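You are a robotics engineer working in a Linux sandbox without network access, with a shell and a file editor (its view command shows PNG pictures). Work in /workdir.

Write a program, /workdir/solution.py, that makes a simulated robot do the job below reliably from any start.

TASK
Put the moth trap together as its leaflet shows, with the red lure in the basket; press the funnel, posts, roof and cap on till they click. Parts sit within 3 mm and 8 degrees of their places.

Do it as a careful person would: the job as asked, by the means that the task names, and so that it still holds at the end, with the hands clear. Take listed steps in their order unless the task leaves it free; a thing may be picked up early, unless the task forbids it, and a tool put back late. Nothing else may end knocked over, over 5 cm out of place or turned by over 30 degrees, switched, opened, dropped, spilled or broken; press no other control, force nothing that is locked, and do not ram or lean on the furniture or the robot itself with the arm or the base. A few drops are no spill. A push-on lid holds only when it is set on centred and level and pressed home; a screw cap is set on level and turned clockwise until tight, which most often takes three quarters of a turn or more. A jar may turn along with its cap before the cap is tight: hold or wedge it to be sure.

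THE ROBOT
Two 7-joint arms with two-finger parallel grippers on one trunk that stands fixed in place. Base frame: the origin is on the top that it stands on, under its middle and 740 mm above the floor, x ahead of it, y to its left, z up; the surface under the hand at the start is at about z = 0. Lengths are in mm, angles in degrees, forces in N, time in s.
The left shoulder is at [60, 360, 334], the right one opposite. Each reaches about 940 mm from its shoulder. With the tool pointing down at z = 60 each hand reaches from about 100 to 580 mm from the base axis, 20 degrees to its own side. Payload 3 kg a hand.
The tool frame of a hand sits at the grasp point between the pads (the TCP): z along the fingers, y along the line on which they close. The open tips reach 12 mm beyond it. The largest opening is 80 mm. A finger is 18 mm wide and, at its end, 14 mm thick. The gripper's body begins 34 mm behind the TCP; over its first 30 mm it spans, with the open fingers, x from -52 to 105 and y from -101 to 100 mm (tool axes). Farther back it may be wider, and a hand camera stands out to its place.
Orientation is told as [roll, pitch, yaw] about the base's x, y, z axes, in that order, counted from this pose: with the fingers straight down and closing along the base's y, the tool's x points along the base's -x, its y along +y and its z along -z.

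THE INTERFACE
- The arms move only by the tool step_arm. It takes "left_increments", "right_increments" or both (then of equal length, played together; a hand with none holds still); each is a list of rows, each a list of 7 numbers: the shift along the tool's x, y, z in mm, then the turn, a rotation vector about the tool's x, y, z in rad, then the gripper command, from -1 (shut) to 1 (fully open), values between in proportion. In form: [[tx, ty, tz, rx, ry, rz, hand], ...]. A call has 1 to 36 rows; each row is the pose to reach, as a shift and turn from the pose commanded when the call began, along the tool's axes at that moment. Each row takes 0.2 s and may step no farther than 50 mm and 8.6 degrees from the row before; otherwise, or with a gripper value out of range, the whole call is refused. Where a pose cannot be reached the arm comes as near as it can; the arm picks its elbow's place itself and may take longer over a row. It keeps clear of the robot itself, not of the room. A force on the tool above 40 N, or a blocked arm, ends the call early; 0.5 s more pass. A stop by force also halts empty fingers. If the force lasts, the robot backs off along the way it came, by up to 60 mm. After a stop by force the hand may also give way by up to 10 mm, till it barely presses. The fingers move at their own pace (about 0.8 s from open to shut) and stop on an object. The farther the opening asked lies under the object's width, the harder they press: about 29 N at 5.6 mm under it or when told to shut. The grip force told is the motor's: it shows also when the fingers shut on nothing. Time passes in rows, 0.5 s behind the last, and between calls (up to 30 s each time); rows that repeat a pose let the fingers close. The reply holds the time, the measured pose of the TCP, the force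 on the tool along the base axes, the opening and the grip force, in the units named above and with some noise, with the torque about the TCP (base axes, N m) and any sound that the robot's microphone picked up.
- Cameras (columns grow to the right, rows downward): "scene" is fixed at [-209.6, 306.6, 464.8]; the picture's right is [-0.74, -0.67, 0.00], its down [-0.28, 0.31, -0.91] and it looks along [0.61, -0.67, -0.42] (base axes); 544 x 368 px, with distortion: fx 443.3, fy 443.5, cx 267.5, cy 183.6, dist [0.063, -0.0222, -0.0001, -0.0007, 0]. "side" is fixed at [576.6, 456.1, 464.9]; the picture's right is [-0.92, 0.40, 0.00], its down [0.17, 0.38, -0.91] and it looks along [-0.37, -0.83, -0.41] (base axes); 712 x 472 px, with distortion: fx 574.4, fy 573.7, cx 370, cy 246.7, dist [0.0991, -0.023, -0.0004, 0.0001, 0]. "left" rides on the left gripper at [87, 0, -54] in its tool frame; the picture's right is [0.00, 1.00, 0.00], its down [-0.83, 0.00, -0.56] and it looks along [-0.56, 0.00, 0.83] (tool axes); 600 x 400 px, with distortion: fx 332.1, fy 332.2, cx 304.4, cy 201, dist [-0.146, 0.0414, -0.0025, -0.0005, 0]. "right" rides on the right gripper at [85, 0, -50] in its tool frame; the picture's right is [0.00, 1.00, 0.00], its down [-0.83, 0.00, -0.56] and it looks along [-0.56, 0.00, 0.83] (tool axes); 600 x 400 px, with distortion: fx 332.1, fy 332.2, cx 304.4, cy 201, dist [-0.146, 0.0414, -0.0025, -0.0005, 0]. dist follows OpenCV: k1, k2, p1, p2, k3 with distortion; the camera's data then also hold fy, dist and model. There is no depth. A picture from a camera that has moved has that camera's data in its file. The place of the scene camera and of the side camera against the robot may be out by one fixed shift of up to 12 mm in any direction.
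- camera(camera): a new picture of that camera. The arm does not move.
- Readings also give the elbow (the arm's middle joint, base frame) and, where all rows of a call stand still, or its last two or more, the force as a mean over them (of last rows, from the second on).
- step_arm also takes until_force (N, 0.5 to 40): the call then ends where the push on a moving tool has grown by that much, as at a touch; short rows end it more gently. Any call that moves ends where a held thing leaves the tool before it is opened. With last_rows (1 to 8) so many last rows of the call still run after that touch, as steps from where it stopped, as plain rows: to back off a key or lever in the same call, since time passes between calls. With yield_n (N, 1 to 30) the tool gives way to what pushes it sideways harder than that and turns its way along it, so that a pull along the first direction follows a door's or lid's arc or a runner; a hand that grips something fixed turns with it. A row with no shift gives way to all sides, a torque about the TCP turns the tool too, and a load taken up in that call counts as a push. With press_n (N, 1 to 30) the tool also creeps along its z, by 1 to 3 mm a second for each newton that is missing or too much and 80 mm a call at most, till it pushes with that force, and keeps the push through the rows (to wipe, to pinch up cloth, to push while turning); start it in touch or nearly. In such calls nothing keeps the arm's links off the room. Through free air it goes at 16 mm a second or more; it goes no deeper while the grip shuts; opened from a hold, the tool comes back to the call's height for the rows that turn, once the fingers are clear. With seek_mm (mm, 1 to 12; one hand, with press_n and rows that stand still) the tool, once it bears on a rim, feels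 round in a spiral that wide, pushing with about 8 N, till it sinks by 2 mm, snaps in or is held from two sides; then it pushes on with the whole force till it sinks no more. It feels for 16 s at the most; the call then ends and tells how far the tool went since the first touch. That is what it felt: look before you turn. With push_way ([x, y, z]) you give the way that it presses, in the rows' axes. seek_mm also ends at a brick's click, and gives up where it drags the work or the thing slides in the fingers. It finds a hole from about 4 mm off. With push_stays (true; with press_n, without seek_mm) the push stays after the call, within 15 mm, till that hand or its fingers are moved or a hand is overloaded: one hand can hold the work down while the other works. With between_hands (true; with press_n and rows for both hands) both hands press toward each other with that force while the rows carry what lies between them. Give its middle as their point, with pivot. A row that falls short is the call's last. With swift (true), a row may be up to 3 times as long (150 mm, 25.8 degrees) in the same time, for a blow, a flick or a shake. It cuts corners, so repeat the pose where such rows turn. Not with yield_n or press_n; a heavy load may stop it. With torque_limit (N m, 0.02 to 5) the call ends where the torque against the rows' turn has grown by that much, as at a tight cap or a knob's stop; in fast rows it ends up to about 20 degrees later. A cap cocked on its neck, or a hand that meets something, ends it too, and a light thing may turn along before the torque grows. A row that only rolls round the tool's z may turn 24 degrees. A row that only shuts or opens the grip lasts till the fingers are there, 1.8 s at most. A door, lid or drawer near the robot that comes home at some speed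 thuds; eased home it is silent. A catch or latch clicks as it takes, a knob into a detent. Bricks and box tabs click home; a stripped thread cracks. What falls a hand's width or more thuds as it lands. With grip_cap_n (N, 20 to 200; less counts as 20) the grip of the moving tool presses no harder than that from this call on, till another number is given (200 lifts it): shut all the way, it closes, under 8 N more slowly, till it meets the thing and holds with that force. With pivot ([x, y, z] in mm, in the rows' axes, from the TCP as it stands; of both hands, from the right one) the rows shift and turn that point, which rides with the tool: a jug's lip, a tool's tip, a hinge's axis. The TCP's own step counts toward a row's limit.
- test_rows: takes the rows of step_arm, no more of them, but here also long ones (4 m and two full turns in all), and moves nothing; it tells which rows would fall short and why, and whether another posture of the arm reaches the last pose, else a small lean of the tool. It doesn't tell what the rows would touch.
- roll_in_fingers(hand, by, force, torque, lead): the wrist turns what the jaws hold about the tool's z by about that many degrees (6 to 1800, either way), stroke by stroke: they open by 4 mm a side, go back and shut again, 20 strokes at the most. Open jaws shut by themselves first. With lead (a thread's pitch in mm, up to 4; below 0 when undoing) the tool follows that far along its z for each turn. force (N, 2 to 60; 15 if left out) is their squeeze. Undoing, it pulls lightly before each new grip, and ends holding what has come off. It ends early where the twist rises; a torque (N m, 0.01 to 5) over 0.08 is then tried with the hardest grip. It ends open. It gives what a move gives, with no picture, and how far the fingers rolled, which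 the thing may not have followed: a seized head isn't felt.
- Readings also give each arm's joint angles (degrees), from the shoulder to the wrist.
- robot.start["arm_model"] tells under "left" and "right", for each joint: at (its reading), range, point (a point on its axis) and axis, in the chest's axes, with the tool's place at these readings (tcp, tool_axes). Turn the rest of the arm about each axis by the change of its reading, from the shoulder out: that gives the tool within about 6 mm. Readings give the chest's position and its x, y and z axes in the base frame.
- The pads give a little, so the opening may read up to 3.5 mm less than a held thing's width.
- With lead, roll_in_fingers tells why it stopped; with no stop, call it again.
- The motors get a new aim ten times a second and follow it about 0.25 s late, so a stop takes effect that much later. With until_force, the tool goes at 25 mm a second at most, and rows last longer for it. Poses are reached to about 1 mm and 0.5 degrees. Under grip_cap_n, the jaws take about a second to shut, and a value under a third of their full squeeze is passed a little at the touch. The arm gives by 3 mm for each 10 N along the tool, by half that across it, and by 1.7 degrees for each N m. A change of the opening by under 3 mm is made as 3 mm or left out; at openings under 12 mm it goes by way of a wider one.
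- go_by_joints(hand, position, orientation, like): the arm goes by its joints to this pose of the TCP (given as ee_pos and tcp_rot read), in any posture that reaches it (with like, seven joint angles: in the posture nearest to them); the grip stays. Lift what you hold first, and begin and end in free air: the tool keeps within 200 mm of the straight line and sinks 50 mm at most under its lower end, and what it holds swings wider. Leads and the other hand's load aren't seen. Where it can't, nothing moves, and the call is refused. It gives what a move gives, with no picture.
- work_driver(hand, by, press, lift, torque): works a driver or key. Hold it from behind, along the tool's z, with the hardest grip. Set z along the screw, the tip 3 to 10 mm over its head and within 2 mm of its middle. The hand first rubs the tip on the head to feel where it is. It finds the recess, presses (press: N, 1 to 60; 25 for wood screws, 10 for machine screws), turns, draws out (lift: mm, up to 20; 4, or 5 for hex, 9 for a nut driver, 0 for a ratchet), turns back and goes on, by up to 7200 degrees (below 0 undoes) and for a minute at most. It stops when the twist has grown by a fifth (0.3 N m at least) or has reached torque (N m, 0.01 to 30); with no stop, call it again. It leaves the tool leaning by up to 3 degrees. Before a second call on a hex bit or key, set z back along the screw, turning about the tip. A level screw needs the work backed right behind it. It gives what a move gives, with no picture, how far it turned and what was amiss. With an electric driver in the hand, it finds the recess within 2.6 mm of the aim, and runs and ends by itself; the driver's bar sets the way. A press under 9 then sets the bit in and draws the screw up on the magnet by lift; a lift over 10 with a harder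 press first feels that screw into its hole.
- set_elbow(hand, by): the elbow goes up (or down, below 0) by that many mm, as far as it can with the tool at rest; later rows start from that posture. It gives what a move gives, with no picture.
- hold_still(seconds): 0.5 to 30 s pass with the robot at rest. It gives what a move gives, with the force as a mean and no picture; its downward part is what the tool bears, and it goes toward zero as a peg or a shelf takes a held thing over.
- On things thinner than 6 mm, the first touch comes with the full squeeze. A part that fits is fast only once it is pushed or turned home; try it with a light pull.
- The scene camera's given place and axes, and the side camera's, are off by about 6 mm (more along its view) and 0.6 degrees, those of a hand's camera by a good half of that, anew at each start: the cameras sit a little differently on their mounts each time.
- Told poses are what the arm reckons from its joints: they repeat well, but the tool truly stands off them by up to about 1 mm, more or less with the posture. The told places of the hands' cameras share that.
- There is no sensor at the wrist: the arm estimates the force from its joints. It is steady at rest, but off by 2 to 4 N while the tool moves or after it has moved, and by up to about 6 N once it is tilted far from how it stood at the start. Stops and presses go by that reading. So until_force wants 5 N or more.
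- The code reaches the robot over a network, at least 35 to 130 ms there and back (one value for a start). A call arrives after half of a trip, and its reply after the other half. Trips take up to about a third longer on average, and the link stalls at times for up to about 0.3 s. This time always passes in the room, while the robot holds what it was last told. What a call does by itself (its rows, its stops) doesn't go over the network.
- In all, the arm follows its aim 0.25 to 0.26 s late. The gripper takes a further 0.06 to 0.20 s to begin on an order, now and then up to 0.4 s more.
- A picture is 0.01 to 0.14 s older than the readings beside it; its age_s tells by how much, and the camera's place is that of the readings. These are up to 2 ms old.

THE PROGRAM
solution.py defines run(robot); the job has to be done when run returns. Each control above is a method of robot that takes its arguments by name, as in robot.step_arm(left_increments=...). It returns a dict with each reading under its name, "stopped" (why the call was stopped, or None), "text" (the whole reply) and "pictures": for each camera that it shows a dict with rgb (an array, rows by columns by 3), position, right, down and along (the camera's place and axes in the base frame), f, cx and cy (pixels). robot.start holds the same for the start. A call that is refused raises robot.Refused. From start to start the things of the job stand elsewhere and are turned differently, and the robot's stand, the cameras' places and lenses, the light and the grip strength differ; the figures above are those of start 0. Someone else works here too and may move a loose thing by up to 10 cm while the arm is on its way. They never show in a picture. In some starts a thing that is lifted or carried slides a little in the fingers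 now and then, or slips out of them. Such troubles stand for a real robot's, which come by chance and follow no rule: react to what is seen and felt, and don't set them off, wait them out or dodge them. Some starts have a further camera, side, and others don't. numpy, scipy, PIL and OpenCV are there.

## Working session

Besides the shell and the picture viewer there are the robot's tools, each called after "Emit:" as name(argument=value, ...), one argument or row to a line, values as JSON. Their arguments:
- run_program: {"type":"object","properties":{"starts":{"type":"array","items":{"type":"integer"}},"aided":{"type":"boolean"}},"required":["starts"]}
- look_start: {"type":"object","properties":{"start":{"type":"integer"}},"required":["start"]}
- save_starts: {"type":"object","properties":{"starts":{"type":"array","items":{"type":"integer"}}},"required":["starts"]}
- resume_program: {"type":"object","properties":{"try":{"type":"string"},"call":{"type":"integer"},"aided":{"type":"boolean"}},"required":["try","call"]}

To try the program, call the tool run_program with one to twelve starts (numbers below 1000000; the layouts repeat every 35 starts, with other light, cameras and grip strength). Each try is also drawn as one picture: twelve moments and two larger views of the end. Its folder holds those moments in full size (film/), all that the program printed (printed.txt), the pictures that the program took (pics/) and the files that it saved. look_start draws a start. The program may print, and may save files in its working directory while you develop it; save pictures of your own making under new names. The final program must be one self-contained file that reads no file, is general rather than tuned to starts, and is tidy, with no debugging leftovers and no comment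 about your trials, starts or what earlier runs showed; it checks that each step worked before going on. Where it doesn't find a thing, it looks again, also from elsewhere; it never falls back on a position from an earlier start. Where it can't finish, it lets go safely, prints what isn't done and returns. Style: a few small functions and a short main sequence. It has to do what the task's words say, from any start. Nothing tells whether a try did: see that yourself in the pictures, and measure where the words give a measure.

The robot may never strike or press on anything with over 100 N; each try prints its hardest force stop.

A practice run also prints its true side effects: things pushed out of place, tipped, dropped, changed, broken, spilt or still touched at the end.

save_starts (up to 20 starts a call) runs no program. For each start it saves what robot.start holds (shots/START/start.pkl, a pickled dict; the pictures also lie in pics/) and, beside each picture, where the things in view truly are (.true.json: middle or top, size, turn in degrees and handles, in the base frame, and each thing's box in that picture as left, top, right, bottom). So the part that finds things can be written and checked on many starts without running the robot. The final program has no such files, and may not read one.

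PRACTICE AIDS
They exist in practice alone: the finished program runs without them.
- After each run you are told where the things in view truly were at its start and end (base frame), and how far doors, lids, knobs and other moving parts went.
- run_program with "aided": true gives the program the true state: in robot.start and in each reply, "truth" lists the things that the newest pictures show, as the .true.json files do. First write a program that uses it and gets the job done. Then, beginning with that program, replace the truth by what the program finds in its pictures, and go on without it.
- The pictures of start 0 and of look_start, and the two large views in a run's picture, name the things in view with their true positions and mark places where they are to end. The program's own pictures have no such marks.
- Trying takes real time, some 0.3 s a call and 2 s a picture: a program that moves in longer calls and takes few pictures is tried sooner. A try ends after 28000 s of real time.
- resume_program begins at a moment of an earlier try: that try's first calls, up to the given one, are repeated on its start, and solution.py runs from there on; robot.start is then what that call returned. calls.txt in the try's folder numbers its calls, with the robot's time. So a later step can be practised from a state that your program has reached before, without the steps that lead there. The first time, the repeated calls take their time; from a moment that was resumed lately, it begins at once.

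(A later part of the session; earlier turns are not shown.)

Emit:
run_program(
  starts=[100,101,102,103,104,105,106,107,108,109,110,111],
  aided=true,
)

```text
start 100: the program ran to its end; ended at 104 s after 74 calls; force stops 7, the hardest at 74 N; side effects: none; picture: runs/012_start100/film.png
truly, at the start (base frame, mm): trap bucket middle [329.0, -145.0, 43.0], turned -89.0 degrees; lure basket middle [234.0, -219.0, 22.0], turned 106.0 degrees; red lure middle [437.0, -227.0, 16.0], turned -126.0 degrees; trap funnel middle [213.0, 60.0, 22.0], turned 163.0 degrees; roof post middle [288.0, -250.0, 39.0], turned -90.0 degrees; roof post middle [340.0, -250.0, 39.0], turned -90.0 degrees; trap roof middle [416.0, 18.0, 9.0], turned -95.0 degrees; basket cap middle [352.0, -357.0, 13.0], turned 60.0 degrees; leaflet middle [615.0, -181.0, 133.0], turned -90.0 degrees; leaflet middle [613.0, 370.0, 133.0], turned -90.0 degrees; cracked barrel middle [329.0, 185.0, 58.0], turned -90.0 degrees; dosing cup middle [354.0, 370.0, 185.0], turned -90.0 degrees
truly, at the end (base frame, mm): trap bucket middle [304.0, -65.0, 43.0], turned -95.0 degrees; lure basket middle [234.0, -219.0, 22.0], turned 106.0 degrees; red lure middle [437.0, -227.0, 16.0], turned -126.0 degrees; trap funnel middle [304.0, -65.0, 81.0], turned 101.0 degrees; roof post middle [288.0, -250.0, 39.0], turned -90.0 degrees; roof post middle [340.0, -250.0, 39.0], turned -90.0 degrees; trap roof middle [416.0, 18.0, 9.0], turned -95.0 degrees; basket cap middle [352.0, -357.0, 13.0], turned 60.0 degrees; dosing cup middle [354.0, 370.0, 185.0], turned -90.0 degrees; lock ring middle [354.0, 370.0, 159.0], turned -90.0 degrees; leaflet middle [615.0, -181.0, 133.0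], turned -90.0 degrees; hand sprayer middle [354.0, 369.0, 79.0], turned -90.0 degrees; leaflet middle [613.0, 370.0, 133.0], turned -90.0 degrees
Not done: the funnel is not home - not mounted: first post, second post, roof, basket, red lure, cap

start 101: the program ran to its end; ended at 131 s after 85 calls; force stops 0; side effects: none; picture: runs/012_start101/film.png
truly, at the start (base frame, mm): trap bucket middle [231.0, -206.0, 43.0], turned 7.0 degrees; lure basket middle [134.0, -200.0, 22.0], turned -145.0 degrees; red lure middle [338.0, -363.0, 16.0], turned 169.0 degrees; trap funnel middle [159.0, -22.0, 22.0], turned -30.0 degrees; roof post middle [238.0, -350.0, 39.0], turned -90.0 degrees; roof post middle [290.0, -350.0, 39.0], turned -90.0 degrees; trap roof middle [376.0, -92.0, 9.0], turned -90.0 degrees; basket cap middle [403.0, -318.0, 13.0], turned 43.0 degrees; leaflet middle [565.0, -250.0, 133.0], turned -90.0 degrees; cracked barrel middle [279.0, 85.0, 58.0], turned -90.0 degrees; leaflet middle [563.0, 270.0, 133.0], turned -90.0 degrees; dosing cup middle [304.0, 270.0, 185.0], turned -90.0 degrees; lock ring middle [304.0, 270.0, 159.0], turned -90.0 degrees
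truly, at the end (base frame, mm): trap bucket middle [135.0, 182.0, 43.0], turned 176.0 degrees; lure basket middle [134.0, -200.0, 22.0], turned -145.0 degrees; red lure middle [338.0, -363.0, 16.0], turned 169.0 degrees; trap funnel middle [135.0, 182.0, 81.0], turned -102.0 degrees; roof post middle [238.0, -350.0, 39.0], turned -90.0 degrees; roof post middle [290.0, -350.0, 39.0], turned -90.0 degrees; trap roof middle [376.0, -92.0, 9.0], turned -90.0 degrees; basket cap middle [403.0, -318.0, 13.0], turned 43.0 degrees; dosing cup middle [304.0, 270.0, 185.0], turned -90.0 degrees; lock ring middle [304.0, 270.0, 159.0], turned -90.0 degrees; cracked barrel middle [279.0, 85.0, 58.0], turned -90.0 degrees; leaflet middle [565.0, -250.0, 133.0], turned -90.0 degrees; hand sprayer middle [304.0, 269.0, 79.0], turned -90.0 degrees; leaflet middle [563.0, 270.0, 133.0], turned -90.0 degrees
Not done: the arm finds no way there - not mounted: first post, second post, roof, basket, red lure, cap

start 102: the program ran to its end; ended at 111 s after 79 calls; force stops 0; side effects: none; picture: runs/012_start102/film.png
truly, at the start (base frame, mm): trap bucket middle [396.0, -216.0, 43.0], turned 179.0 degrees; lure basket middle [193.0, -407.0, 22.0], turned 150.0 degrees; red lure middle [233.0, -269.0, 16.0], turned 47.0 degrees; trap funnel middle [23.0, -148.0, 22.0], turned -99.0 degrees; roof post middle [238.0, -300.0, 39.0], turned -90.0 degrees; roof post middle [290.0, -300.0, 39.0], turned -90.0 degrees; trap roof middle [333.0, -43.0, 9.0], turned -64.0 degrees; basket cap middle [250.0, -214.0, 13.0], turned -123.0 degrees; leaflet middle [565.0, -200.0, 133.0], turned -90.0 degrees; cracked barrel middle [279.0, 135.0, 58.0], turned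 -90.0 degrees; leaflet middle [563.0, 320.0, 133.0], turned -90.0 degrees
truly, at the end (base frame, mm): trap bucket middle [382.0, -187.0, 43.0], turned 178.0 degrees; lure basket middle [193.0, -407.0, 22.0], turned 150.0 degrees; red lure middle [233.0, -269.0, 16.0], turned 47.0 degrees; trap funnel middle [382.0, -187.0, 81.0], turned 168.0 degrees; roof post middle [238.0, -300.0, 39.0], turned -90.0 degrees; roof post middle [290.0, -300.0, 39.0], turned -90.0 degrees; trap roof middle [333.0, -43.0, 9.0], turned -64.0 degrees; basket cap middle [250.0, -214.0, 13.0], turned -123.0 degrees; dosing cup middle [304.0, 320.0, 185.0], turned -90.0 degrees; leaflet middle [565.0, -200.0, 133.0], turned -90.0 degrees; hand sprayer middle [304.0, 319.0, 79.0], turned -90.0 degrees; leaflet middle [563.0, 320.0, 133.0], turned -90.0 degrees
Not done: the arm finds no way there - not mounted: first post, second post, roof, basket, red lure, cap

start 103: the program ran to its end; ended at 197 s after 148 calls; force stops 0; side effects: none; picture: runs/012_start103/film.png
truly, at the start (base frame, mm): trap bucket middle [351.0, -148.0, 43.0], turned -90.0 degrees; lure basket middle [201.0, -267.0, 22.0], turned 151.0 degrees; red lure middle [391.0, -301.0, 16.0], turned 108.0 degrees; trap funnel middle [201.0, -64.0, 22.0], turned -22.0 degrees; roof post middle [288.0, -250.0, 39.0], turned -90.0 degrees; roof post middle [340.0, -250.0, 39.0], turned -90.0 degrees; trap roof middle [371.0, 73.0, 9.0], turned -95.0 degrees; basket cap middle [393.0, -345.0, 13.0], turned 105.0 degrees; leaflet middle [615.0, -150.0, 133.0], turned -90.0 degrees; cracked barrel middle [329.0, 185.0, 58.0], turned -90.0 degrees; dosing cup middle [354.0, 370.0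, 185.0], turned -90.0 degrees
truly, at the end (base frame, mm): trap bucket middle [398.0, -103.0, 43.0], turned -90.0 degrees; lure basket middle [201.0, -267.0, 22.0], turned 151.0 degrees; red lure middle [391.0, -301.0, 16.0], turned 108.0 degrees; trap funnel middle [398.0, -103.0, 81.0], turned -135.0 degrees; roof post middle [366.0, -136.0, 124.0], turned 15.0 degrees; roof post middle [431.0, -71.0, 124.0], turned -44.0 degrees; trap roof middle [398.0, -103.0, 155.0], turned -135.0 degrees; basket cap middle [393.0, -345.0, 13.0], turned 105.0 degrees; dosing cup middle [354.0, 370.0, 185.0], turned -90.0 degrees; leaflet middle [615.0, -150.0, 133.0], turned -90.0 degrees; hand sprayer middle [354.0, 369.0, 79.0], turned -90.0 degrees; leaflet middle [613.0, 370.0, 133.0], turned -90.0 degrees
Not done: the arm finds no way there - not mounted: basket, red lure, cap

start 104: the program ran to its end; ended at 150 s after 106 calls; force stops 0; side effects: none; picture: runs/012_start104/film.png
truly, at the start (base frame, mm): trap bucket middle [342.0, -211.0, 43.0], turned -11.0 degrees; lure basket middle [271.0, -110.0, 22.0], turned -99.0 degrees; red lure middle [246.0, -335.0, 16.0], turned -39.0 degrees; trap funnel middle [155.0, -46.0, 22.0], turned -82.0 degrees; roof post middle [238.0, -300.0, 39.0], turned -90.0 degrees; roof post middle [290.0, -300.0, 39.0], turned -90.0 degrees; trap roof middle [384.0, -50.0, 9.0], turned -90.0 degrees; basket cap middle [400.0, -351.0, 13.0], turned 67.0 degrees; leaflet middle [565.0, -200.0, 133.0], turned -90.0 degrees; cracked barrel middle [279.0, 135.0, 58.0], turned -90.0 degrees; leaflet middle [563.0, 320.0, 133.0], turned -90.0 degrees
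truly, at the end (base frame, mm): trap bucket middle [137.0, 183.0, 43.0], turned 171.0 degrees; lure basket middle [271.0, -110.0, 22.0], turned -99.0 degrees; red lure middle [246.0, -335.0, 16.0], turned -39.0 degrees; trap funnel middle [137.0, 183.0, 81.0], turned 165.0 degrees; roof post middle [238.0, -300.0, 39.0], turned -90.0 degrees; roof post middle [181.0, 171.0, 124.0], turned -119.0 degrees; trap roof middle [384.0, -50.0, 9.0], turned -90.0 degrees; basket cap middle [400.0, -351.0, 13.0], turned 67.0 degrees; leaflet middle [565.0, -200.0, 133.0], turned -90.0 degrees; hand sprayer middle [304.0, 319.0, 79.0], turned -90.0 degrees; leaflet middle [563.0, 320.0, 133.0], turned -90.0 degrees
Not done: the arm finds no way there - not mounted: second post, roof, basket, red lure, cap

start 105: the program ran to its end; ended at 183 s after 125 calls; force stops 0; side effects: none; picture: runs/012_start105/film.png
truly, at the start (base frame, mm): trap bucket middle [241.0, -199.0, 43.0], turned 17.0 degrees; lure basket middle [350.0, -177.0, 22.0], turned 113.0 degrees; red lure middle [376.0, -252.0, 16.0], turned -115.0 degrees; trap funnel middle [265.0, -11.0, 22.0], turned 19.0 degrees; roof post middle [288.0, -300.0, 39.0], turned -90.0 degrees; roof post middle [340.0, -300.0, 39.0], turned -90.0 degrees; trap roof middle [427.0, -47.0, 9.0], turned -94.0 degrees; basket cap middle [464.0, -365.0, 13.0], turned 59.0 degrees; leaflet middle [615.0, -200.0, 133.0], turned -90.0 degrees; cracked barrel middle [329.0, 135.0, 58.0], turned -90.0 degrees
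truly, at the end (base frame, mm): trap bucket middle [176.0, 184.0, 43.0], turned 152.0 degrees; lure basket middle [350.0, -177.0, 22.0], turned 113.0 degrees; red lure middle [376.0, -252.0, 16.0], turned -115.0 degrees; trap funnel middle [176.0, 184.0, 81.0], turned -105.0 degrees; roof post middle [288.0, -300.0, 39.0], turned -88.0 degrees; roof post middle [165.0, 140.0, 124.0], turned -133.0 degrees; trap roof middle [427.0, -47.0, 9.0], turned -94.0 degrees; basket cap middle [464.0, -365.0, 13.0], turned 59.0 degrees; dosing cup middle [354.0, 320.0, 185.0], turned -90.0 degrees; cracked barrel middle [329.0, 135.0, 58.0], turned -90.0 degrees; hand sprayer middle [354.0, 319.0, 79.0], turned -90.0 degrees; leaflet middle [615.0, -200.0, 133.0], turned -90.0 degrees
Not done: the arm finds no way there - not mounted: second post, roof, basket, red lure, cap

start 106: the program ran to its end; ended at 97 s after 70 calls; force stops 0; side effects: none; picture: runs/012_start106/film.png
truly, at the start (base frame, mm): trap bucket middle [329.0, -187.0, 43.0], turned 92.0 degrees; lure basket middle [226.0, -145.0, 22.0], turned 175.0 degrees; red lure middle [368.0, -323.0, 16.0], turned 43.0 degrees; trap funnel middle [78.0, -163.0, 22.0], turned 41.0 degrees; roof post middle [238.0, -300.0, 39.0], turned -90.0 degrees; roof post middle [290.0, -300.0, 39.0], turned -90.0 degrees; trap roof middle [338.0, -16.0, 9.0], turned -92.0 degrees; basket cap middle [260.0, -414.0, 13.0], turned 101.0 degrees; leaflet middle [565.0, -200.0, 133.0], turned -90.0 degrees; leaflet middle [563.0, 320.0, 133.0], turned -90.0 degrees
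truly, at the end (base frame, mm): trap bucket middle [369.0, -179.0, 43.0], turned 99.0 degrees; lure basket middle [226.0, -145.0, 22.0], turned 175.0 degrees; red lure middle [368.0, -323.0, 16.0], turned 43.0 degrees; trap funnel middle [74.0, -164.0, 22.0], turned 84.0 degrees; roof post middle [238.0, -300.0, 39.0], turned -90.0 degrees; roof post middle [290.0, -300.0, 39.0], turned -90.0 degrees; trap roof middle [338.0, -16.0, 9.0], turned -92.0 degrees; basket cap middle [260.0, -414.0, 13.0], turned 101.0 degrees; dosing cup middle [304.0, 320.0, 185.0], turned -90.0 degrees; lock ring middle [304.0, 320.0, 159.0], turned -90.0 degrees; leaflet middle [565.0, -200.0, 133.0], turned -90.0 degrees; cracked barrel middle [279.0, 135.0, 58.0], turned -90.0 degrees; hand sprayer middle [304.0, 319.0, 79.0], turned -90.0 degrees; leaflet middle [563.0, 320.0, 133.0], turned -90.0 degrees
Again, as the part slipped out of the fingers
Not done: the arm finds no way there - not mounted: funnel, first post, second post, roof, basket, red lure, cap

start 107: the program ran to its end; ended at 117 s after 74 calls; force stops 0; side effects: none; picture: runs/012_start107/film.png
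truly, at the start (base frame, mm): trap bucket middle [307.0, -203.0, 43.0], turned 13.0 degrees; lure basket middle [144.0, -461.0, 22.0], turned -30.0 degrees; red lure middle [280.0, -467.0, 16.0], turned -21.0 degrees; trap funnel middle [140.0, 16.0, 22.0], turned -64.0 degrees; roof post middle [238.0, -300.0, 39.0], turned -90.0 degrees; roof post middle [290.0, -300.0, 39.0], turned -90.0 degrees; trap roof middle [379.0, -26.0, 9.0], turned -89.0 degrees; basket cap middle [201.0, -233.0, 13.0], turned -15.0 degrees; leaflet middle [565.0, -200.0, 133.0], turned -90.0 degrees
truly, at the end (base frame, mm): trap bucket middle [369.0, -188.0, 43.0], turned 51.0 degrees; lure basket middle [144.0, -461.0, 22.0], turned -30.0 degrees; red lure middle [280.0, -467.0, 16.0], turned -21.0 degrees; trap funnel middle [369.0, -188.0, 81.0], turned -152.0 degrees; roof post middle [238.0, -300.0, 39.0], turned -90.0 degrees; roof post middle [290.0, -300.0, 39.0], turned -90.0 degrees; trap roof middle [379.0, -26.0, 9.0], turned -89.0 degrees; basket cap middle [201.0, -233.0, 13.0], turned -15.0 degrees; leaflet middle [565.0, -200.0, 133.0], turned -90.0 degrees; hand sprayer middle [304.0, 319.0, 79.0], turned -90.0 degrees; leaflet middle [563.0, 320.0, 133.0], turned -90.0 degrees
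Not done: the funnel is not home - not mounted: first post, second post, roof, basket, red lure, cap

start 108: the program ran to its end; ended at 94 s after 60 calls; force stops 0; side effects: none; picture: runs/012_start108/film.png
truly, at the start (base frame, mm): trap bucket middle [409.0, -207.0, 43.0], turned 41.0 degrees; lure basket middle [358.0, -448.0, 22.0], turned -26.0 degrees; red lure middle [237.0, -313.0, 16.0], turned 39.0 degrees; trap funnel middle [163.0, -111.0, 22.0], turned -80.0 degrees; roof post middle [288.0, -300.0, 39.0], turned -90.0 degrees; roof post middle [340.0, -300.0, 39.0], turned -90.0 degrees; trap roof middle [398.0, 1.0, 9.0], turned -101.0 degrees; basket cap middle [293.0, -138.0, 13.0], turned -143.0 degrees; leaflet middle [621.0, -207.0, 133.0], turned -90.0 degrees; cracked barrel middle [329.0, 135.0, 58.0], turned -90.0 degrees
truly, at the end (base frame, mm): trap bucket middle [170.0, 172.0, 43.0], turned -164.0 degrees; lure basket middle [358.0, -448.0, 22.0], turned -26.0 degrees; red lure middle [237.0, -313.0, 16.0], turned 39.0 degrees; trap funnel middle [166.0, -86.0, 22.0], turned -90.0 degrees; roof post middle [288.0, -300.0, 39.0], turned -90.0 degrees; roof post middle [340.0, -300.0, 39.0], turned -90.0 degrees; trap roof middle [398.0, 1.0, 9.0], turned -101.0 degrees; basket cap middle [293.0, -138.0, 13.0], turned -143.0 degrees; cracked barrel middle [329.0, 135.0, 58.0], turned -90.0 degrees; hand sprayer middle [354.0, 319.0, 79.0], turned -90.0 degrees; leaflet middle [621.0, -207.0, 133.0], turned -90.0 degrees
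Again, as the part slipped out of the fingers
Not done: the arm finds no way there - not mounted: funnel, first post, second post, roof, basket, red lure, cap

start 109: the program ran to its end; ended at 127 s after 92 calls; force stops 0; side effects: none; picture: runs/012_start109/film.png
truly, at the start (base frame, mm): trap bucket middle [317.0, -159.0, 43.0], turned -85.0 degrees; lure basket middle [454.0, -420.0, 22.0], turned 123.0 degrees; red lure middle [438.0, -266.0, 16.0], turned 61.0 degrees; trap funnel middle [251.0, 41.0, 22.0], turned -157.0 degrees; roof post middle [288.0, -250.0, 39.0], turned -90.0 degrees; roof post middle [340.0, -250.0, 39.0], turned -90.0 degrees; trap roof middle [427.0, 3.0, 9.0], turned -97.0 degrees; basket cap middle [248.0, -427.0, 13.0], turned -157.0 degrees; leaflet middle [615.0, -150.0, 133.0], turned -90.0 degrees; cracked barrel middle [329.0, 185.0, 58.0], turned -90.0 degrees
truly, at the end (base frame, mm): trap bucket middle [162.0, 174.0, 43.0], turned -111.0 degrees; lure basket middle [454.0, -420.0, 22.0], turned 123.0 degrees; red lure middle [438.0, -266.0, 16.0], turned 61.0 degrees; trap funnel middle [162.0, 174.0, 81.0], turned 147.0 degrees; roof post middle [288.0, -250.0, 39.0], turned -90.0 degrees; roof post middle [340.0, -250.0, 39.0], turned -90.0 degrees; trap roof middle [427.0, 3.0, 9.0], turned -97.0 degrees; basket cap middle [248.0, -427.0, 13.0], turned -157.0 degrees; dosing cup middle [354.0, 370.0, 185.0], turned -90.0 degrees; lock ring middle [354.0, 370.0, 159.0], turned -90.0 degrees; hand sprayer middle [354.0, 369.0, 79.0], turned -90.0 degrees; leaflet middle [615.0, -150.0, 133.0], turned -90.0 degrees; leaflet middle [613.0, 370.0, 133.0], turned -90.0 degrees
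Not done: the arm finds no way there - not mounted: first post, second post, roof, basket, red lure, cap

start 110: the program ran to its end; ended at 243 s after 179 calls; force stops 0; side effects: none; picture: runs/012_start110/film.png
truly, at the start (base frame, mm): trap bucket middle [252.0, -55.0, 43.0], turned 177.0 degrees; lure basket middle [424.0, -347.0, 22.0], turned 41.0 degrees; red lure middle [254.0, -471.0, 16.0], turned 168.0 degrees; trap funnel middle [192.0, -231.0, 22.0], turned 41.0 degrees; roof post middle [288.0, -350.0, 39.0], turned -90.0 degrees; roof post middle [340.0, -350.0, 39.0], turned -90.0 degrees; trap roof middle [432.0, -110.0, 9.0], turned -90.0 degrees; basket cap middle [444.0, -289.0, 13.0], turned -74.0 degrees; leaflet middle [616.0, -252.0, 133.0], turned -90.0 degrees; cracked barrel middle [329.0, 85.0, 58.0], turned -90.0 degrees; dosing cup middle [354.0, 270.0, 185.0], turned -90.0 degrees; lock ring middle [354.0, 270.0, 159.0], turned -90.0 degrees
truly, at the end (base frame, mm): trap bucket middle [255.0, -53.0, 43.0], turned 176.0 degrees; lure basket middle [256.0, -53.0, 155.0], turned 86.0 degrees; red lure middle [255.0, -471.0, 16.0], turned 169.0 degrees; trap funnel middle [255.0, -53.0, 81.0], turned -1.0 degrees; roof post middle [301.0, -54.0, 124.0], turned 62.0 degrees; roof post middle [209.0, -53.0, 124.0], turned -33.0 degrees; trap roof middle [255.0, -53.0, 155.0], turned 179.0 degrees; basket cap middle [444.0, -289.0, 13.0], turned -74.0 degrees; dosing cup middle [354.0, 270.0, 185.0], turned -90.0 degrees; lock ring middle [354.0, 270.0, 159.0], turned -90.0 degrees; leaflet middle [616.0, -252.0, 133.0], turned -90.0 degrees; hand sprayer middle [354.0, 269.0, 79.0], turned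 -90.0 degrees
Not done: the arm finds no way there - not mounted: red lure, cap

start 111: the program ran to its end; ended at 196 s after 140 calls; force stops 0; side effects: none; picture: runs/012_start111/film.png
truly, at the start (base frame, mm): trap bucket middle [374.0, -164.0, 43.0], turned -12.0 degrees; lure basket middle [257.0, -147.0, 22.0], turned -1.0 degrees; red lure middle [401.0, -300.0, 16.0], turned 55.0 degrees; trap funnel middle [158.0, 4.0, 22.0], turned 36.0 degrees; roof post middle [288.0, -250.0, 39.0], turned -90.0 degrees; roof post middle [340.0, -250.0, 39.0], turned -90.0 degrees; trap roof middle [382.0, 16.0, 9.0], turned 125.0 degrees; basket cap middle [289.0, -322.0, 13.0], turned 96.0 degrees; leaflet middle [618.0, -160.0, 133.0], turned -89.0 degrees; cracked barrel middle [329.0, 185.0, 58.0], turned -90.0 degrees
truly, at the end (base frame, mm): trap bucket middle [165.0, 175.0, 43.0], turned 82.0 degrees; lure basket middle [257.0, -147.0, 22.0], turned -1.0 degrees; red lure middle [401.0, -300.0, 16.0], turned 55.0 degrees; trap funnel middle [165.0, 175.0, 81.0], turned -119.0 degrees; roof post middle [187.0, 215.0, 124.0], turned -120.0 degrees; roof post middle [143.0, 134.0, 124.0], turned -30.0 degrees; trap roof middle [382.0, 16.0, 9.0], turned 125.0 degrees; basket cap middle [289.0, -322.0, 13.0], turned 96.0 degrees; dosing cup middle [354.0, 370.0, 185.0], turned -90.0 degrees; lock ring middle [354.0, 370.0, 159.0], turned -90.0 degrees; hand sprayer middle [354.0, 369.0, 79.0], turned -90.0 degrees; leaflet middle [618.0, -160.0, 133.0], turned -89.0 degrees; cracked barrel middle [329.0, 185.0, 58.0], turned -90.0 degrees; leaflet middle [613.0, 370.0, 133.0], turned -90.0 degrees
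Not done: the arm cannot get there without touching something - not mounted: roof, basket, red lure, cap
```

```bash
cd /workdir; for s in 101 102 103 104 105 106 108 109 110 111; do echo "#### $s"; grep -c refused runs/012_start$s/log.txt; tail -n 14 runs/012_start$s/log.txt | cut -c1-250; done
```

```text
#### 101
14
   122.9 swing<travel<take [370.1 -62.7 161.2] [ 20.7 -17.6 -17.2] F [ 0.2 -1.6  0.2] o 35.5 g 0.0 [ 52   4   9 152  93 -12 -20]
   125.1 swing<travel<take [ 255.7 -331.3  113.4] [ -1.1 -14.8 -90.5] F [-0.7 -0.6  0.6] o 35.5 g 0.0 [ 29   5   3 160 152 -27 -32]
   refused [ 31.   3.  -6. 163. 157. -23. -29.] it found no way there; nothing moved [24.7]
   refused [ 31.   3.  -6. 163. 157. -23. -29.] it found no way there; nothing moved [24.7]
   refused [ 31.   3.  -6. 163. 157. -23. -29.] it found no way there; nothing moved [24.7]
   refused [ 31.   3.  -6. 163. 157. -23. -29.] it found no way there; nothing moved [24.7]
   refused [ 31.   3.  -6. 163. 157. -23. -29.] it found no way there; nothing moved [24.7]
   refused [ 31.   3.  -6. 163. 157. -23. -29.] it found no way there; nothing moved [24.7]
   refused [ 31.   3.  -6. 163. 157. -23. -29.] it found no way there; nothing moved [24.7]
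   refused [ 31.   3.  -6. 163. 157. -23. -29.] it found no way there; nothing moved [24.7]
   refused [ 31.   3.  -6. 163. 157. -23. -29.] it found no way there; nothing moved [24.7]
   choose 34 gap, cost [183.   0.] [ 38.  -4.  -1. 116.  11. 109.  16.]
   128.7 swing<travel<stand_back [466.7  -2.8 253. ] [ 48.8  18.5 -15.6] F [ 1.4 -0.6  1.9] o 35.5 g 0.1 [ 25   0   9 138  82  41  -8]
   131.1 swing<travel<stand_back [ 339.7 -100.5  380.3] [-0.2 42.  20.1] F [ 1.9 -0.2 -0.3] o 35.5 g 0.0 [ 37  -4   0 116  11 109  16]
#### 102
10
   103.1 swing<travel<take [ 422.4 -135.9  171.8] [-22.  -14.4  80.3] F [ 0.   0.2 -0.9] o 36.3 g 0.1 [-10  -5  30 159 -66  -3  10]
   105.4 swing<travel<take [ 305.7 -173.4  157.6] [-13.3 -16.5 122.4] F [-0.9  0.1 -0.3] o 36.3 g 0.1 [  -4    0   16  156 -130  -26   26]
   refused [  -3.    4.   -1.  162. -154.  -23.   31.] it found no way there; nothing moved [24.8]
   refused [  -3.    4.   -1.  162. -154.  -23.   31.] it found no way there; nothing moved [24.8]
   refused [  -3.    4.   -1.  162. -154.  -23.   31.] it found no way there; nothing moved [24.8]
   refused [  -3.    4.   -1.  162. -154.  -23.   31.] it found no way there; nothing moved [24.8]
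   refused [  -3.    4.   -1.  162. -154.  -23.   31.] it found no way there; nothing moved [24.8]
   refused [  -3.    4.   -1.  162. -154.  -23.   31.] it found no way there; nothing moved [24.8]
   refused [  -3.    4.   -1.  162. -154.  -23.   31.] it found no way there; nothing moved [24.8]
   refused [  -3.    4.   -1.  162. -154.  -23.   31.] it found no way there; nothing moved [24.8]
   refused [  -3.    4.   -1.  162. -154.  -23.   31.] it found no way there; nothing moved [24.8]
   choose 35 gap, cost [113.   0.] [  8. -14.  -0. 134.   6. 110.   7.]
   108.4 swing<travel<stand_back [ 515.7 -347.   233.9] [-42.5   8.7  45.9] F [-0.2  1.3  1. ] o 36.3 g 0.1 [  0 -10  10 151 -69  39  16]
   110.9 swing<travel<stand_back [ 330.3 -299.9  340.1] [ 0.  50.   0.2] F [-2.2 -0.8 -0.3] o 36.3 g 0.1 [  6 -14   2 134   6 110   6]
#### 103
9
   189.6 swing<travel<take [ 487.4 -169.5  228.9] [-27.3 -13.1  66.4] F [-0.6 -0.2  0.8] o 44.1 g 0.0 [ 35 -10 -16 154 -60  14  12]
   191.9 swing<travel<take [ 416.6 -226.   200.4] [-30.6  -5.7 108.8] F [ 0.  -0.1  0.5] o 44.1 g 0.1 [  30  -10  -29  157 -116  -10   12]
   refused [  23.    4.  -11.  164. -156.  -22.   19.] it found no way there; nothing moved [23.5]
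   refused [  23.    4.  -11.  164. -156.  -22.   19.] it found no way there; nothing moved [23.5]
   refused [  23.    4.  -11.  164. -156.  -22.   19.] it found no way there; nothing moved [23.5]
   refused [  23.    4.  -11.  164. -156.  -22.   19.] it found no way there; nothing moved [23.5]
   refused [  23.    4.  -11.  164. -156.  -22.   19.] it found no way there; nothing moved [23.5]
   refused [  23.    4.  -11.  164. -156.  -22.   19.] it found no way there; nothing moved [23.5]
   refused [  23.    4.  -11.  164. -156.  -22.   19.] it found no way there; nothing moved [23.5]
   refused [  23.    4.  -11.  164. -156.  -22.   19.] it found no way there; nothing moved [23.5]
   refused [  23.    4.  -11.  164. -156.  -22.   19.] it found no way there; nothing moved [23.5]
   choose 35 gap, cost [69.  0.] [ 18. -13.  -1. 123.   7.  94.  16.]
   195.0 swing<travel<stand_back [ 571.7 -332.5  314.4] [-37.   -5.6  36. ] F [ 1.6 -0.9  0.9] o 44.1 g 0.0 [ 24 -12 -15 140 -55  42  14]
   197.3 swing<travel<stand_back [ 429.8 -219.9  380.2] [-0.2 25.   0.2] F [ 0.3 -1.2  0.4] o 44.1 g 0.0 [ 18 -13  -1 123   7  94  16]
#### 104
12
   140.9 swing<travel<take [330.9 123.4 313.3] [ 31.   29.4 -83.7] F [-0.4  1.   0.8] o 37.0 g 0.1 [  48   -7    8  142  -58    7 -157]
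   143.6 swing<travel<take [ 337.2 -265.5  159.3] [ 14.3  12.5 -74.8] F [0.6 0.8 0.1] o 37.0 g 0.0 [   5   -5   -9  158 -136  -23 -148]
   refused [  -4.    4.   -1.  162. -154.  -23. -149.] it found no way there; nothing moved [25.]
   refused [  -4.    4.   -1.  162. -154.  -23. -149.] it found no way there; nothing moved [25.]
   refused [  -4.    4.   -1.  162. -154.  -23. -149.] it found no way there; nothing moved [25.]
   refused [  -4.    4.   -1.  162. -154.  -23. -149.] it found no way there; nothing moved [25.]
   refused [  -4.    4.   -1.  162. -154.  -23. -149.] it found no way there; nothing moved [25.]
   refused [  -4.    4.   -1.  162. -154.  -23. -149.] it found no way there; nothing moved [25.]
   refused [  -4.    4.   -1.  162. -154.  -23. -149.] it found no way there; nothing moved [25.]
   refused [  -4.    4.   -1.  162. -154.  -23. -149.] it found no way there; nothing moved [25.]
   refused [  -4.    4.   -1.  162. -154.  -23. -149.] it found no way there; nothing moved [25.]
   choose 34 gap, cost [116.   0.] [  8. -14.  -0. 134.   6. 110.   7.]
   147.4 swing<travel<stand_back [ 438.  -455.2  223.2] [ 25.8  42.  135.5] F [ 0.3 -0.4 -1.4] o 37.0 g 0.0 [  3 -15  -2 158 -67  54 -74]
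   150.1 swing<travel<stand_back [ 329.9 -300.1  340.4] [ 0.1 50.   0.1] F [ 1.8  0.9 -1.5] o 37.0 g 0.1 [  7 -14   1 134   6 110   7]
#### 105
11
   refused [ 61.  11.  13. 127.  56.  25. -68.] it found no way there; nothing moved [30.1]
   refused [ 66.   9.   4. 127.  52.  21. -59.] it found no way there; nothing moved [45.1]
   choose 29 gap, cost [26.  0.] [ 38.   7.  -4. 155. 152. -24. -44.]
   168.6 swing<travel<set_down [ 331.6 -287.1  124.4] [  5.  -14.1 -64.9] F [-0.2  0.1  2.9] o 13.9 g 34.0 [ 30   5   7 154 140 -24 -42]
   169.6 swing<travel<set_down [ 288.  -299.2  105.6] [ -0.2 -12.3 -74.4] F [-1.   0.8  1.8] o 13.9 g 33.8 [ 35   8  -1 155 151 -24 -44]
     pic 30 t245 HELD second post d=[ 0.3 -0.3  0.1] tilt 0/0
   held 0.56 [ 0.1 -0.  -0.   0.1  0.1 -0. ] 0.55 [ 0.1 -0.  -0.   0.1  0.2 -0.4]
   173.6 step<set_down<stand_back [ 287.7 -299.8   55.2] [  0.1 -12.4 -74.6] F [-0.4  0.9  2. ] o 13.9 g 33.9 [ 45  17  -6 156 141 -15 -28] TOUCH
   174.8 step<open_to<let_go [ 287.7 -299.9   55.1] [  0.1 -12.4 -74.6] F [-0.5  0.8  1.8] o 33.8 g 0.1 [ 45  17  -6 156 141 -15 -28]
   176.4 step<rise<let_go [ 287.3 -299.6  105.6] [  0.1 -12.4 -74.5] F [0.3 0.7 0.2] o 33.8 g 0.0 [ 34   7   1 156 150 -24 -42]
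   choose 34 gap, cost [160.   0.] [ 38.  -4.  -1. 116.  11. 109.  16.]
   178.1 swing<travel<stand_back [ 376.2 -322.4  134.8] [ 10.7 -15.7 -61.8] F [0.4 0.9 0.7] o 33.8 g 0.1 [ 34   2  -4 157 124 -19 -37]
   180.4 swing<travel<stand_back [495.6 -44.7 262.4] [ 45.2   8.4 -13.5] F [-0.6  1.1  0.5] o 33.8 g 0.1 [ 32  -2  -2 138  73  38 -11]
   182.9 swing<travel<stand_back [ 339.5 -100.2  379.8] [ 0.  41.9 20. ] F [0.  1.4 1.6] o 33.8 g 0.1 [ 34  -4   2 116  12 109  16]
#### 106
9
   refused [ 26.  -9.   2. 159.  20.  20. -50.] it found no way there; nothing moved [40.1]
   refused [ 26.  -9.   2. 159.  20.  20. -50.] it found no way there; nothing moved [40.1]
   refused [ 26.  -9.   2. 159.  20.  20. -50.] it found no way there; nothing moved [40.1]
   choose 26 gap, cost [30.  0.] [  67.   10.   -2.  155. -147.  -22.   40.]
    83.1 swing<travel<set_down [151.2 -56.1 119.9] [-10.7 -14.1 137.3] F [0.2 1.7 0.8] o 18.2 g 44.5 [  32    3   19  159 -118  -14   35]
    84.8 swing<travel<set_down [  79.8 -118.6   93.4] [ -0.2 -12.2 173. ] F [-0.4  0.6 -0.1] o 17.8 g 43.9 [  67   10   -2  155 -146  -22   40]
     pic 17 t137 HELD funnel d=[ 0.8 -0.5  0.8] tilt 0/0
   held 0.47 [ 0.8 -0.1  0.5  0.3 -0.2 -1.3] 0.5 [-0.2  0.1  1.2 -0.1 -0.3 -2.1]
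    88.8 step<set_down<stand_back [  79.5 -117.8   45. ] [  0.6 -12.  171.9] F [0.  1.1 3.5] o 17.8 g 44.2 [  57   20    4  155 -137  -14   27] TOUCH
    89.7 step<open_to<let_go [  79.5 -117.8   45. ] [  0.6 -12.  171.9] F [-0.5  1.7  1.4] o 38.0 g 0.0 [  57   20    4  155 -137  -14   27]
    91.5 step<rise<let_go [  79.6 -117.6   95.2] [  0.5 -12.  171.9] F [-0.3  0.5  0.8] o 38.0 g 0.0 [  71   10   -6  155 -147  -23   42]
   choose 33 gap, cost [157.   0.] [ 38.  -4.  -1. 116.  11. 109.  16.]
    94.2 swing<travel<stand_back [454.3   8.9 238.9] [-44.4  -0.9  74.9] F [-2.2  2.   1. ] o 38.0 g 0.0 [ 57   3  -7 135 -68  43  29]
    96.8 swing<travel<stand_back [ 340.1 -100.   380.2] [-0.1 41.7 19.9] F [-0.1  0.3  0.3] o 38.0 g 0.1 [ 38  -5  -2 116  11 109  16]
#### 108
0
   strayed [  84.   -2.  -12.  167.   -1.   14. -107.]
    84.3 swing<travel<take [167.  -40.8  93.6] [ -0.1   0.  179.4] F [-0.6 -0.9 -1.4] o 40.0 g 0.1 [  62   -2   10  167    1   14 -109]
   strayed [  84.   -2.  -12.  167.   -1.   14. -107.]
    85.6 swing<travel<take [167.  -40.8  93.6] [ -0.1   0.  179.4] F [-0.5 -0.9 -1.4] o 40.0 g 0.1 [  62   -2   10  167    1   14 -109]
   strayed [  84.   -2.  -12.  167.   -1.   14. -107.]
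    86.9 swing<travel<take [167.  -40.8  93.6] [ -0.1   0.  179.4] F [-0.5 -0.8 -1.4] o 40.0 g 0.0 [  62   -2   10  167    1   14 -109]
   strayed [  84.   -2.  -12.  167.   -1.   14. -107.]
    88.2 swing<travel<take [167.  -40.8  93.6] [ -0.1   0.  179.4] F [-0.5 -0.8 -1.3] o 40.0 g 0.1 [  62   -2   10  167    1   14 -109]
   strayed [  84.   -2.  -12.  167.   -1.   14. -107.]
    89.6 swing<travel<take [167.  -40.8  93.6] [ -0.1   0.  179.4] F [-0.5 -0.8 -1.3] o 40.0 g 0.1 [  62   -2   10  167    1   14 -109]
   strayed [  84.   -2.  -12.  167.   -1.   14. -107.]
   choose 36 gap, cost [157.   0.] [ 38.  -4.  -1. 116.  11. 109.  16.]
    91.8 swing<travel<stand_back [279.4 -32.9 195.4] [17.7 11.1 97.8] F [-0.2  0.4 -0.1] o 40.0 g 0.0 [ 50  -3   4 142   6  62 -46]
    94.0 swing<travel<stand_back [340.1 -99.8 380.4] [-0.3 41.9 19.7] F [-0.1 -0.5 -0.9] o 40.0 g 0.0 [ 39  -4  -3 116  11 109  16]
#### 109
9
   refused [  42.   11.   -0.  140.  -75.   11. -109.] it found no way there; nothing moved [69.4]
   refused [  41.    2.   -1.  136.  -83.   10. -111.] it found no way there; nothing moved [123.1]
   refused [  38.    9.   -0.  140.  -95.    3. -112.] it found no way there; nothing moved [98.2]
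   refused [  34.    8.    2.  138.  -86.    0. -112.] it found no way there; nothing moved [106.6]
   choose 14 gap, cost [11.  0.] [   6.   12.   -0.  147. -150.  -24. -113.]
   114.8 swing<travel<set_down [ 339.  -249.5  105.8] [ -0.3  11.8 -89.2] F [2.3 0.4 0.3] o 13.3 g 29.8 [   5   12    1  146 -150  -24 -113]
     pic 25 t181 HELD first post d=[-0.1  0.7 -0.2] tilt 0/0
   held 0.41 [-0.1 -0.2  0.1  0.1 -0.   0. ] 0.43 [-1.7 -0.3  1.1  0.1  0.6  0.3]
   118.7 step<set_down<stand_back [ 339.3 -249.6   55.9] [ -0.3  11.8 -89.2] F [ 0.7  0.5 -1. ] o 13.3 g 29.9 [  -3   20    6  146 -144  -16 -123] TOUCH
   119.9 step<open_to<let_go [ 339.3 -249.6   55.8] [ -0.3  11.8 -89.2] F [ 0.7  0.4 -1.3] o 34.6 g 0.0 [  -3   20    6  146 -144  -16 -123]
   121.6 step<rise<let_go [ 339.3 -250.   106.1] [ -0.2  11.8 -89.2] F [ 0.4  1.9 -0.3] o 34.6 g 0.0 [   5   12    0  146 -150  -24 -113]
   choose 34 gap, cost [65.  0.] [  8. -14.  -0. 134.   6. 110.   7.]
   124.4 swing<travel<stand_back [ 590.6 -378.7  295. ] [-19.2  40.5 106.6] F [ 0.7  1.3 -1.5] o 34.6 g 0.1 [  4  -8  -2 140 -69  34 -56]
   127.0 swing<travel<stand_back [ 329.9 -300.   340.2] [-0.1 49.7 -0.1] F [ 2.5  1.7 -0.5] o 34.6 g 0.0 [  5 -15   2 134   6 110   6]
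#### 110
11
   refused [ 20.  -7.   2. 158.  82.  12. -59.] it found no way there; nothing moved [105.7]
   refused [ 20.  -7.   2. 158.  82.  12. -59.] it found no way there; nothing moved [105.7]
   refused [ 20.  -7.   2. 158.  82.  12. -59.] it found no way there; nothing moved [105.7]
   refused [ 20.  -7.   2. 158.  82.  12. -59.] it found no way there; nothing moved [105.7]
   choose 31 gap, cost [29.  0.] [-11.  12.   2. 156. 150. -21. -29.]
   231.6 swing<travel<set_down [ 253.  -470.7   82.9] [   0.   -12.1 -131.4] F [ 0.2  0.2 -0.7] o 10.3 g 41.9 [-14  12   5 156 148 -22 -27]
     pic 48 t344 HELD red lure d=[-0.4  0.9  1. ] tilt 1/0
   held 0.6 [-0.  -0.   0.  -0.  -0.1  0. ] 0.63 [ 1.  -0.1 -0.5 -0.2 -1.7 -0.7]
   235.4 step<set_down<stand_back [ 254.4 -471.2   32.6] [   0.   -11.6 -131.5] F [1.3 0.4 0.7] o 10.3 g 40.9 [ -3  22  -3 155 140 -13 -14] TOUCH
   236.4 step<open_to<let_go [ 254.4 -471.3   32.5] [   0.   -11.6 -131.5] F [ 1.1  0.  -0.1] o 31.4 g 0.2 [ -3  22  -3 155 140 -13 -14]
   238.2 step<rise<let_go [ 254.2 -471.1   83.2] [   0.   -11.6 -131.5] F [ 0.  -0.3  0.2] o 31.4 g 0.0 [-17  12   8 156 148 -22 -27]
   choose 34 gap, cost [154.   0.] [  8. -14.  -0. 134.   6. 110.   7.]
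   240.7 swing<travel<stand_back [ 537.8 -289.2  209.7] [ 43.7  21.1 -45.1] F [0.4 0.3 2.6] o 31.4 g 0.0 [-10  -1   9 145  77  44 -10]
   243.1 swing<travel<stand_back [ 329.7 -300.1  339.8] [-0.1 49.8 -0.2] F [ 1.1  0.2 -1.4] o 31.4 g 0.0 [  6 -14   2 134   6 110   7]
#### 111
0
   182.8 step<open_to<take [382.4  16.   16.6] [ 0.1  0.1 -9.9] F [-0.4 -0.8  0.2] o 38.1 g 42.4 [ 48  29   1 136  -2  16  60]
     pic 40 t275
   gripped 0.52 [-0.5  0.1 -0.  -0.  -0.2 -0.1]
   185.2 step<take<mount_part [382.2  16.3  66.9] [ 0.   0.1 -9.9] F [ 0.8  0.  -1.6] o 38.1 g 42.0 [ 48  21   2 138  -1  22  60]
   choose 37 gap, cost [37.  0.] [ 85.   8.  -7. 127.   2.  45. -29.]
   choose 40 gap, cost [36.  0.] [ 47.  21.   2. 138.  -2.  21.  61.]
   186.0 swing<travel<set_down [382.3  16.3  66.8] [ 0.   0.1 -9.9] F [ 0.8  0.  -1.6] o 38.1 g 41.5 [ 48  21   2 138  -1  22  60]
     pic 41 t280 HELD roof d=[ 0.3 -0.4 -0.4] tilt 0/0
   held 0.52 [ 0. -0.  0. -0. -0.  0.] 0.52 [ 0. -0.  0. -0. -0.  0.]
   189.9 step<set_down<stand_back [382.6  16.1  16.7] [ 0.1 -0.4 -9.9] F [ 0.2 -0.1  1.7] o 38.1 g 41.8 [ 48  29   1 136  -2  15  61] TOUCH
   191.0 step<open_to<let_go [382.6  16.1  16.6] [ 0.1 -0.4 -9.9] F [ 0.5 -0.2  1.4] o 59.2 g 0.1 [ 48  29   1 136  -2  15  61]
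   192.8 step<rise<let_go [382.6  16.2  66.9] [ 0.1 -0.5 -9.9] F [ 1.3 -0.5 -1.2] o 59.2 g 0.0 [ 48  21   1 138  -2  21  61]
   choose 37 gap, cost [109.   0.] [ 38.  -4.  -1. 116.  11. 109.  16.]
   195.6 swing<travel<stand_back [339.9 -99.4 380. ] [ 0.  42.  19.7] F [0.7 0.2 0.3] o 59.2 g 0.1 [ 35  -4   2 116  12 109  16]
```

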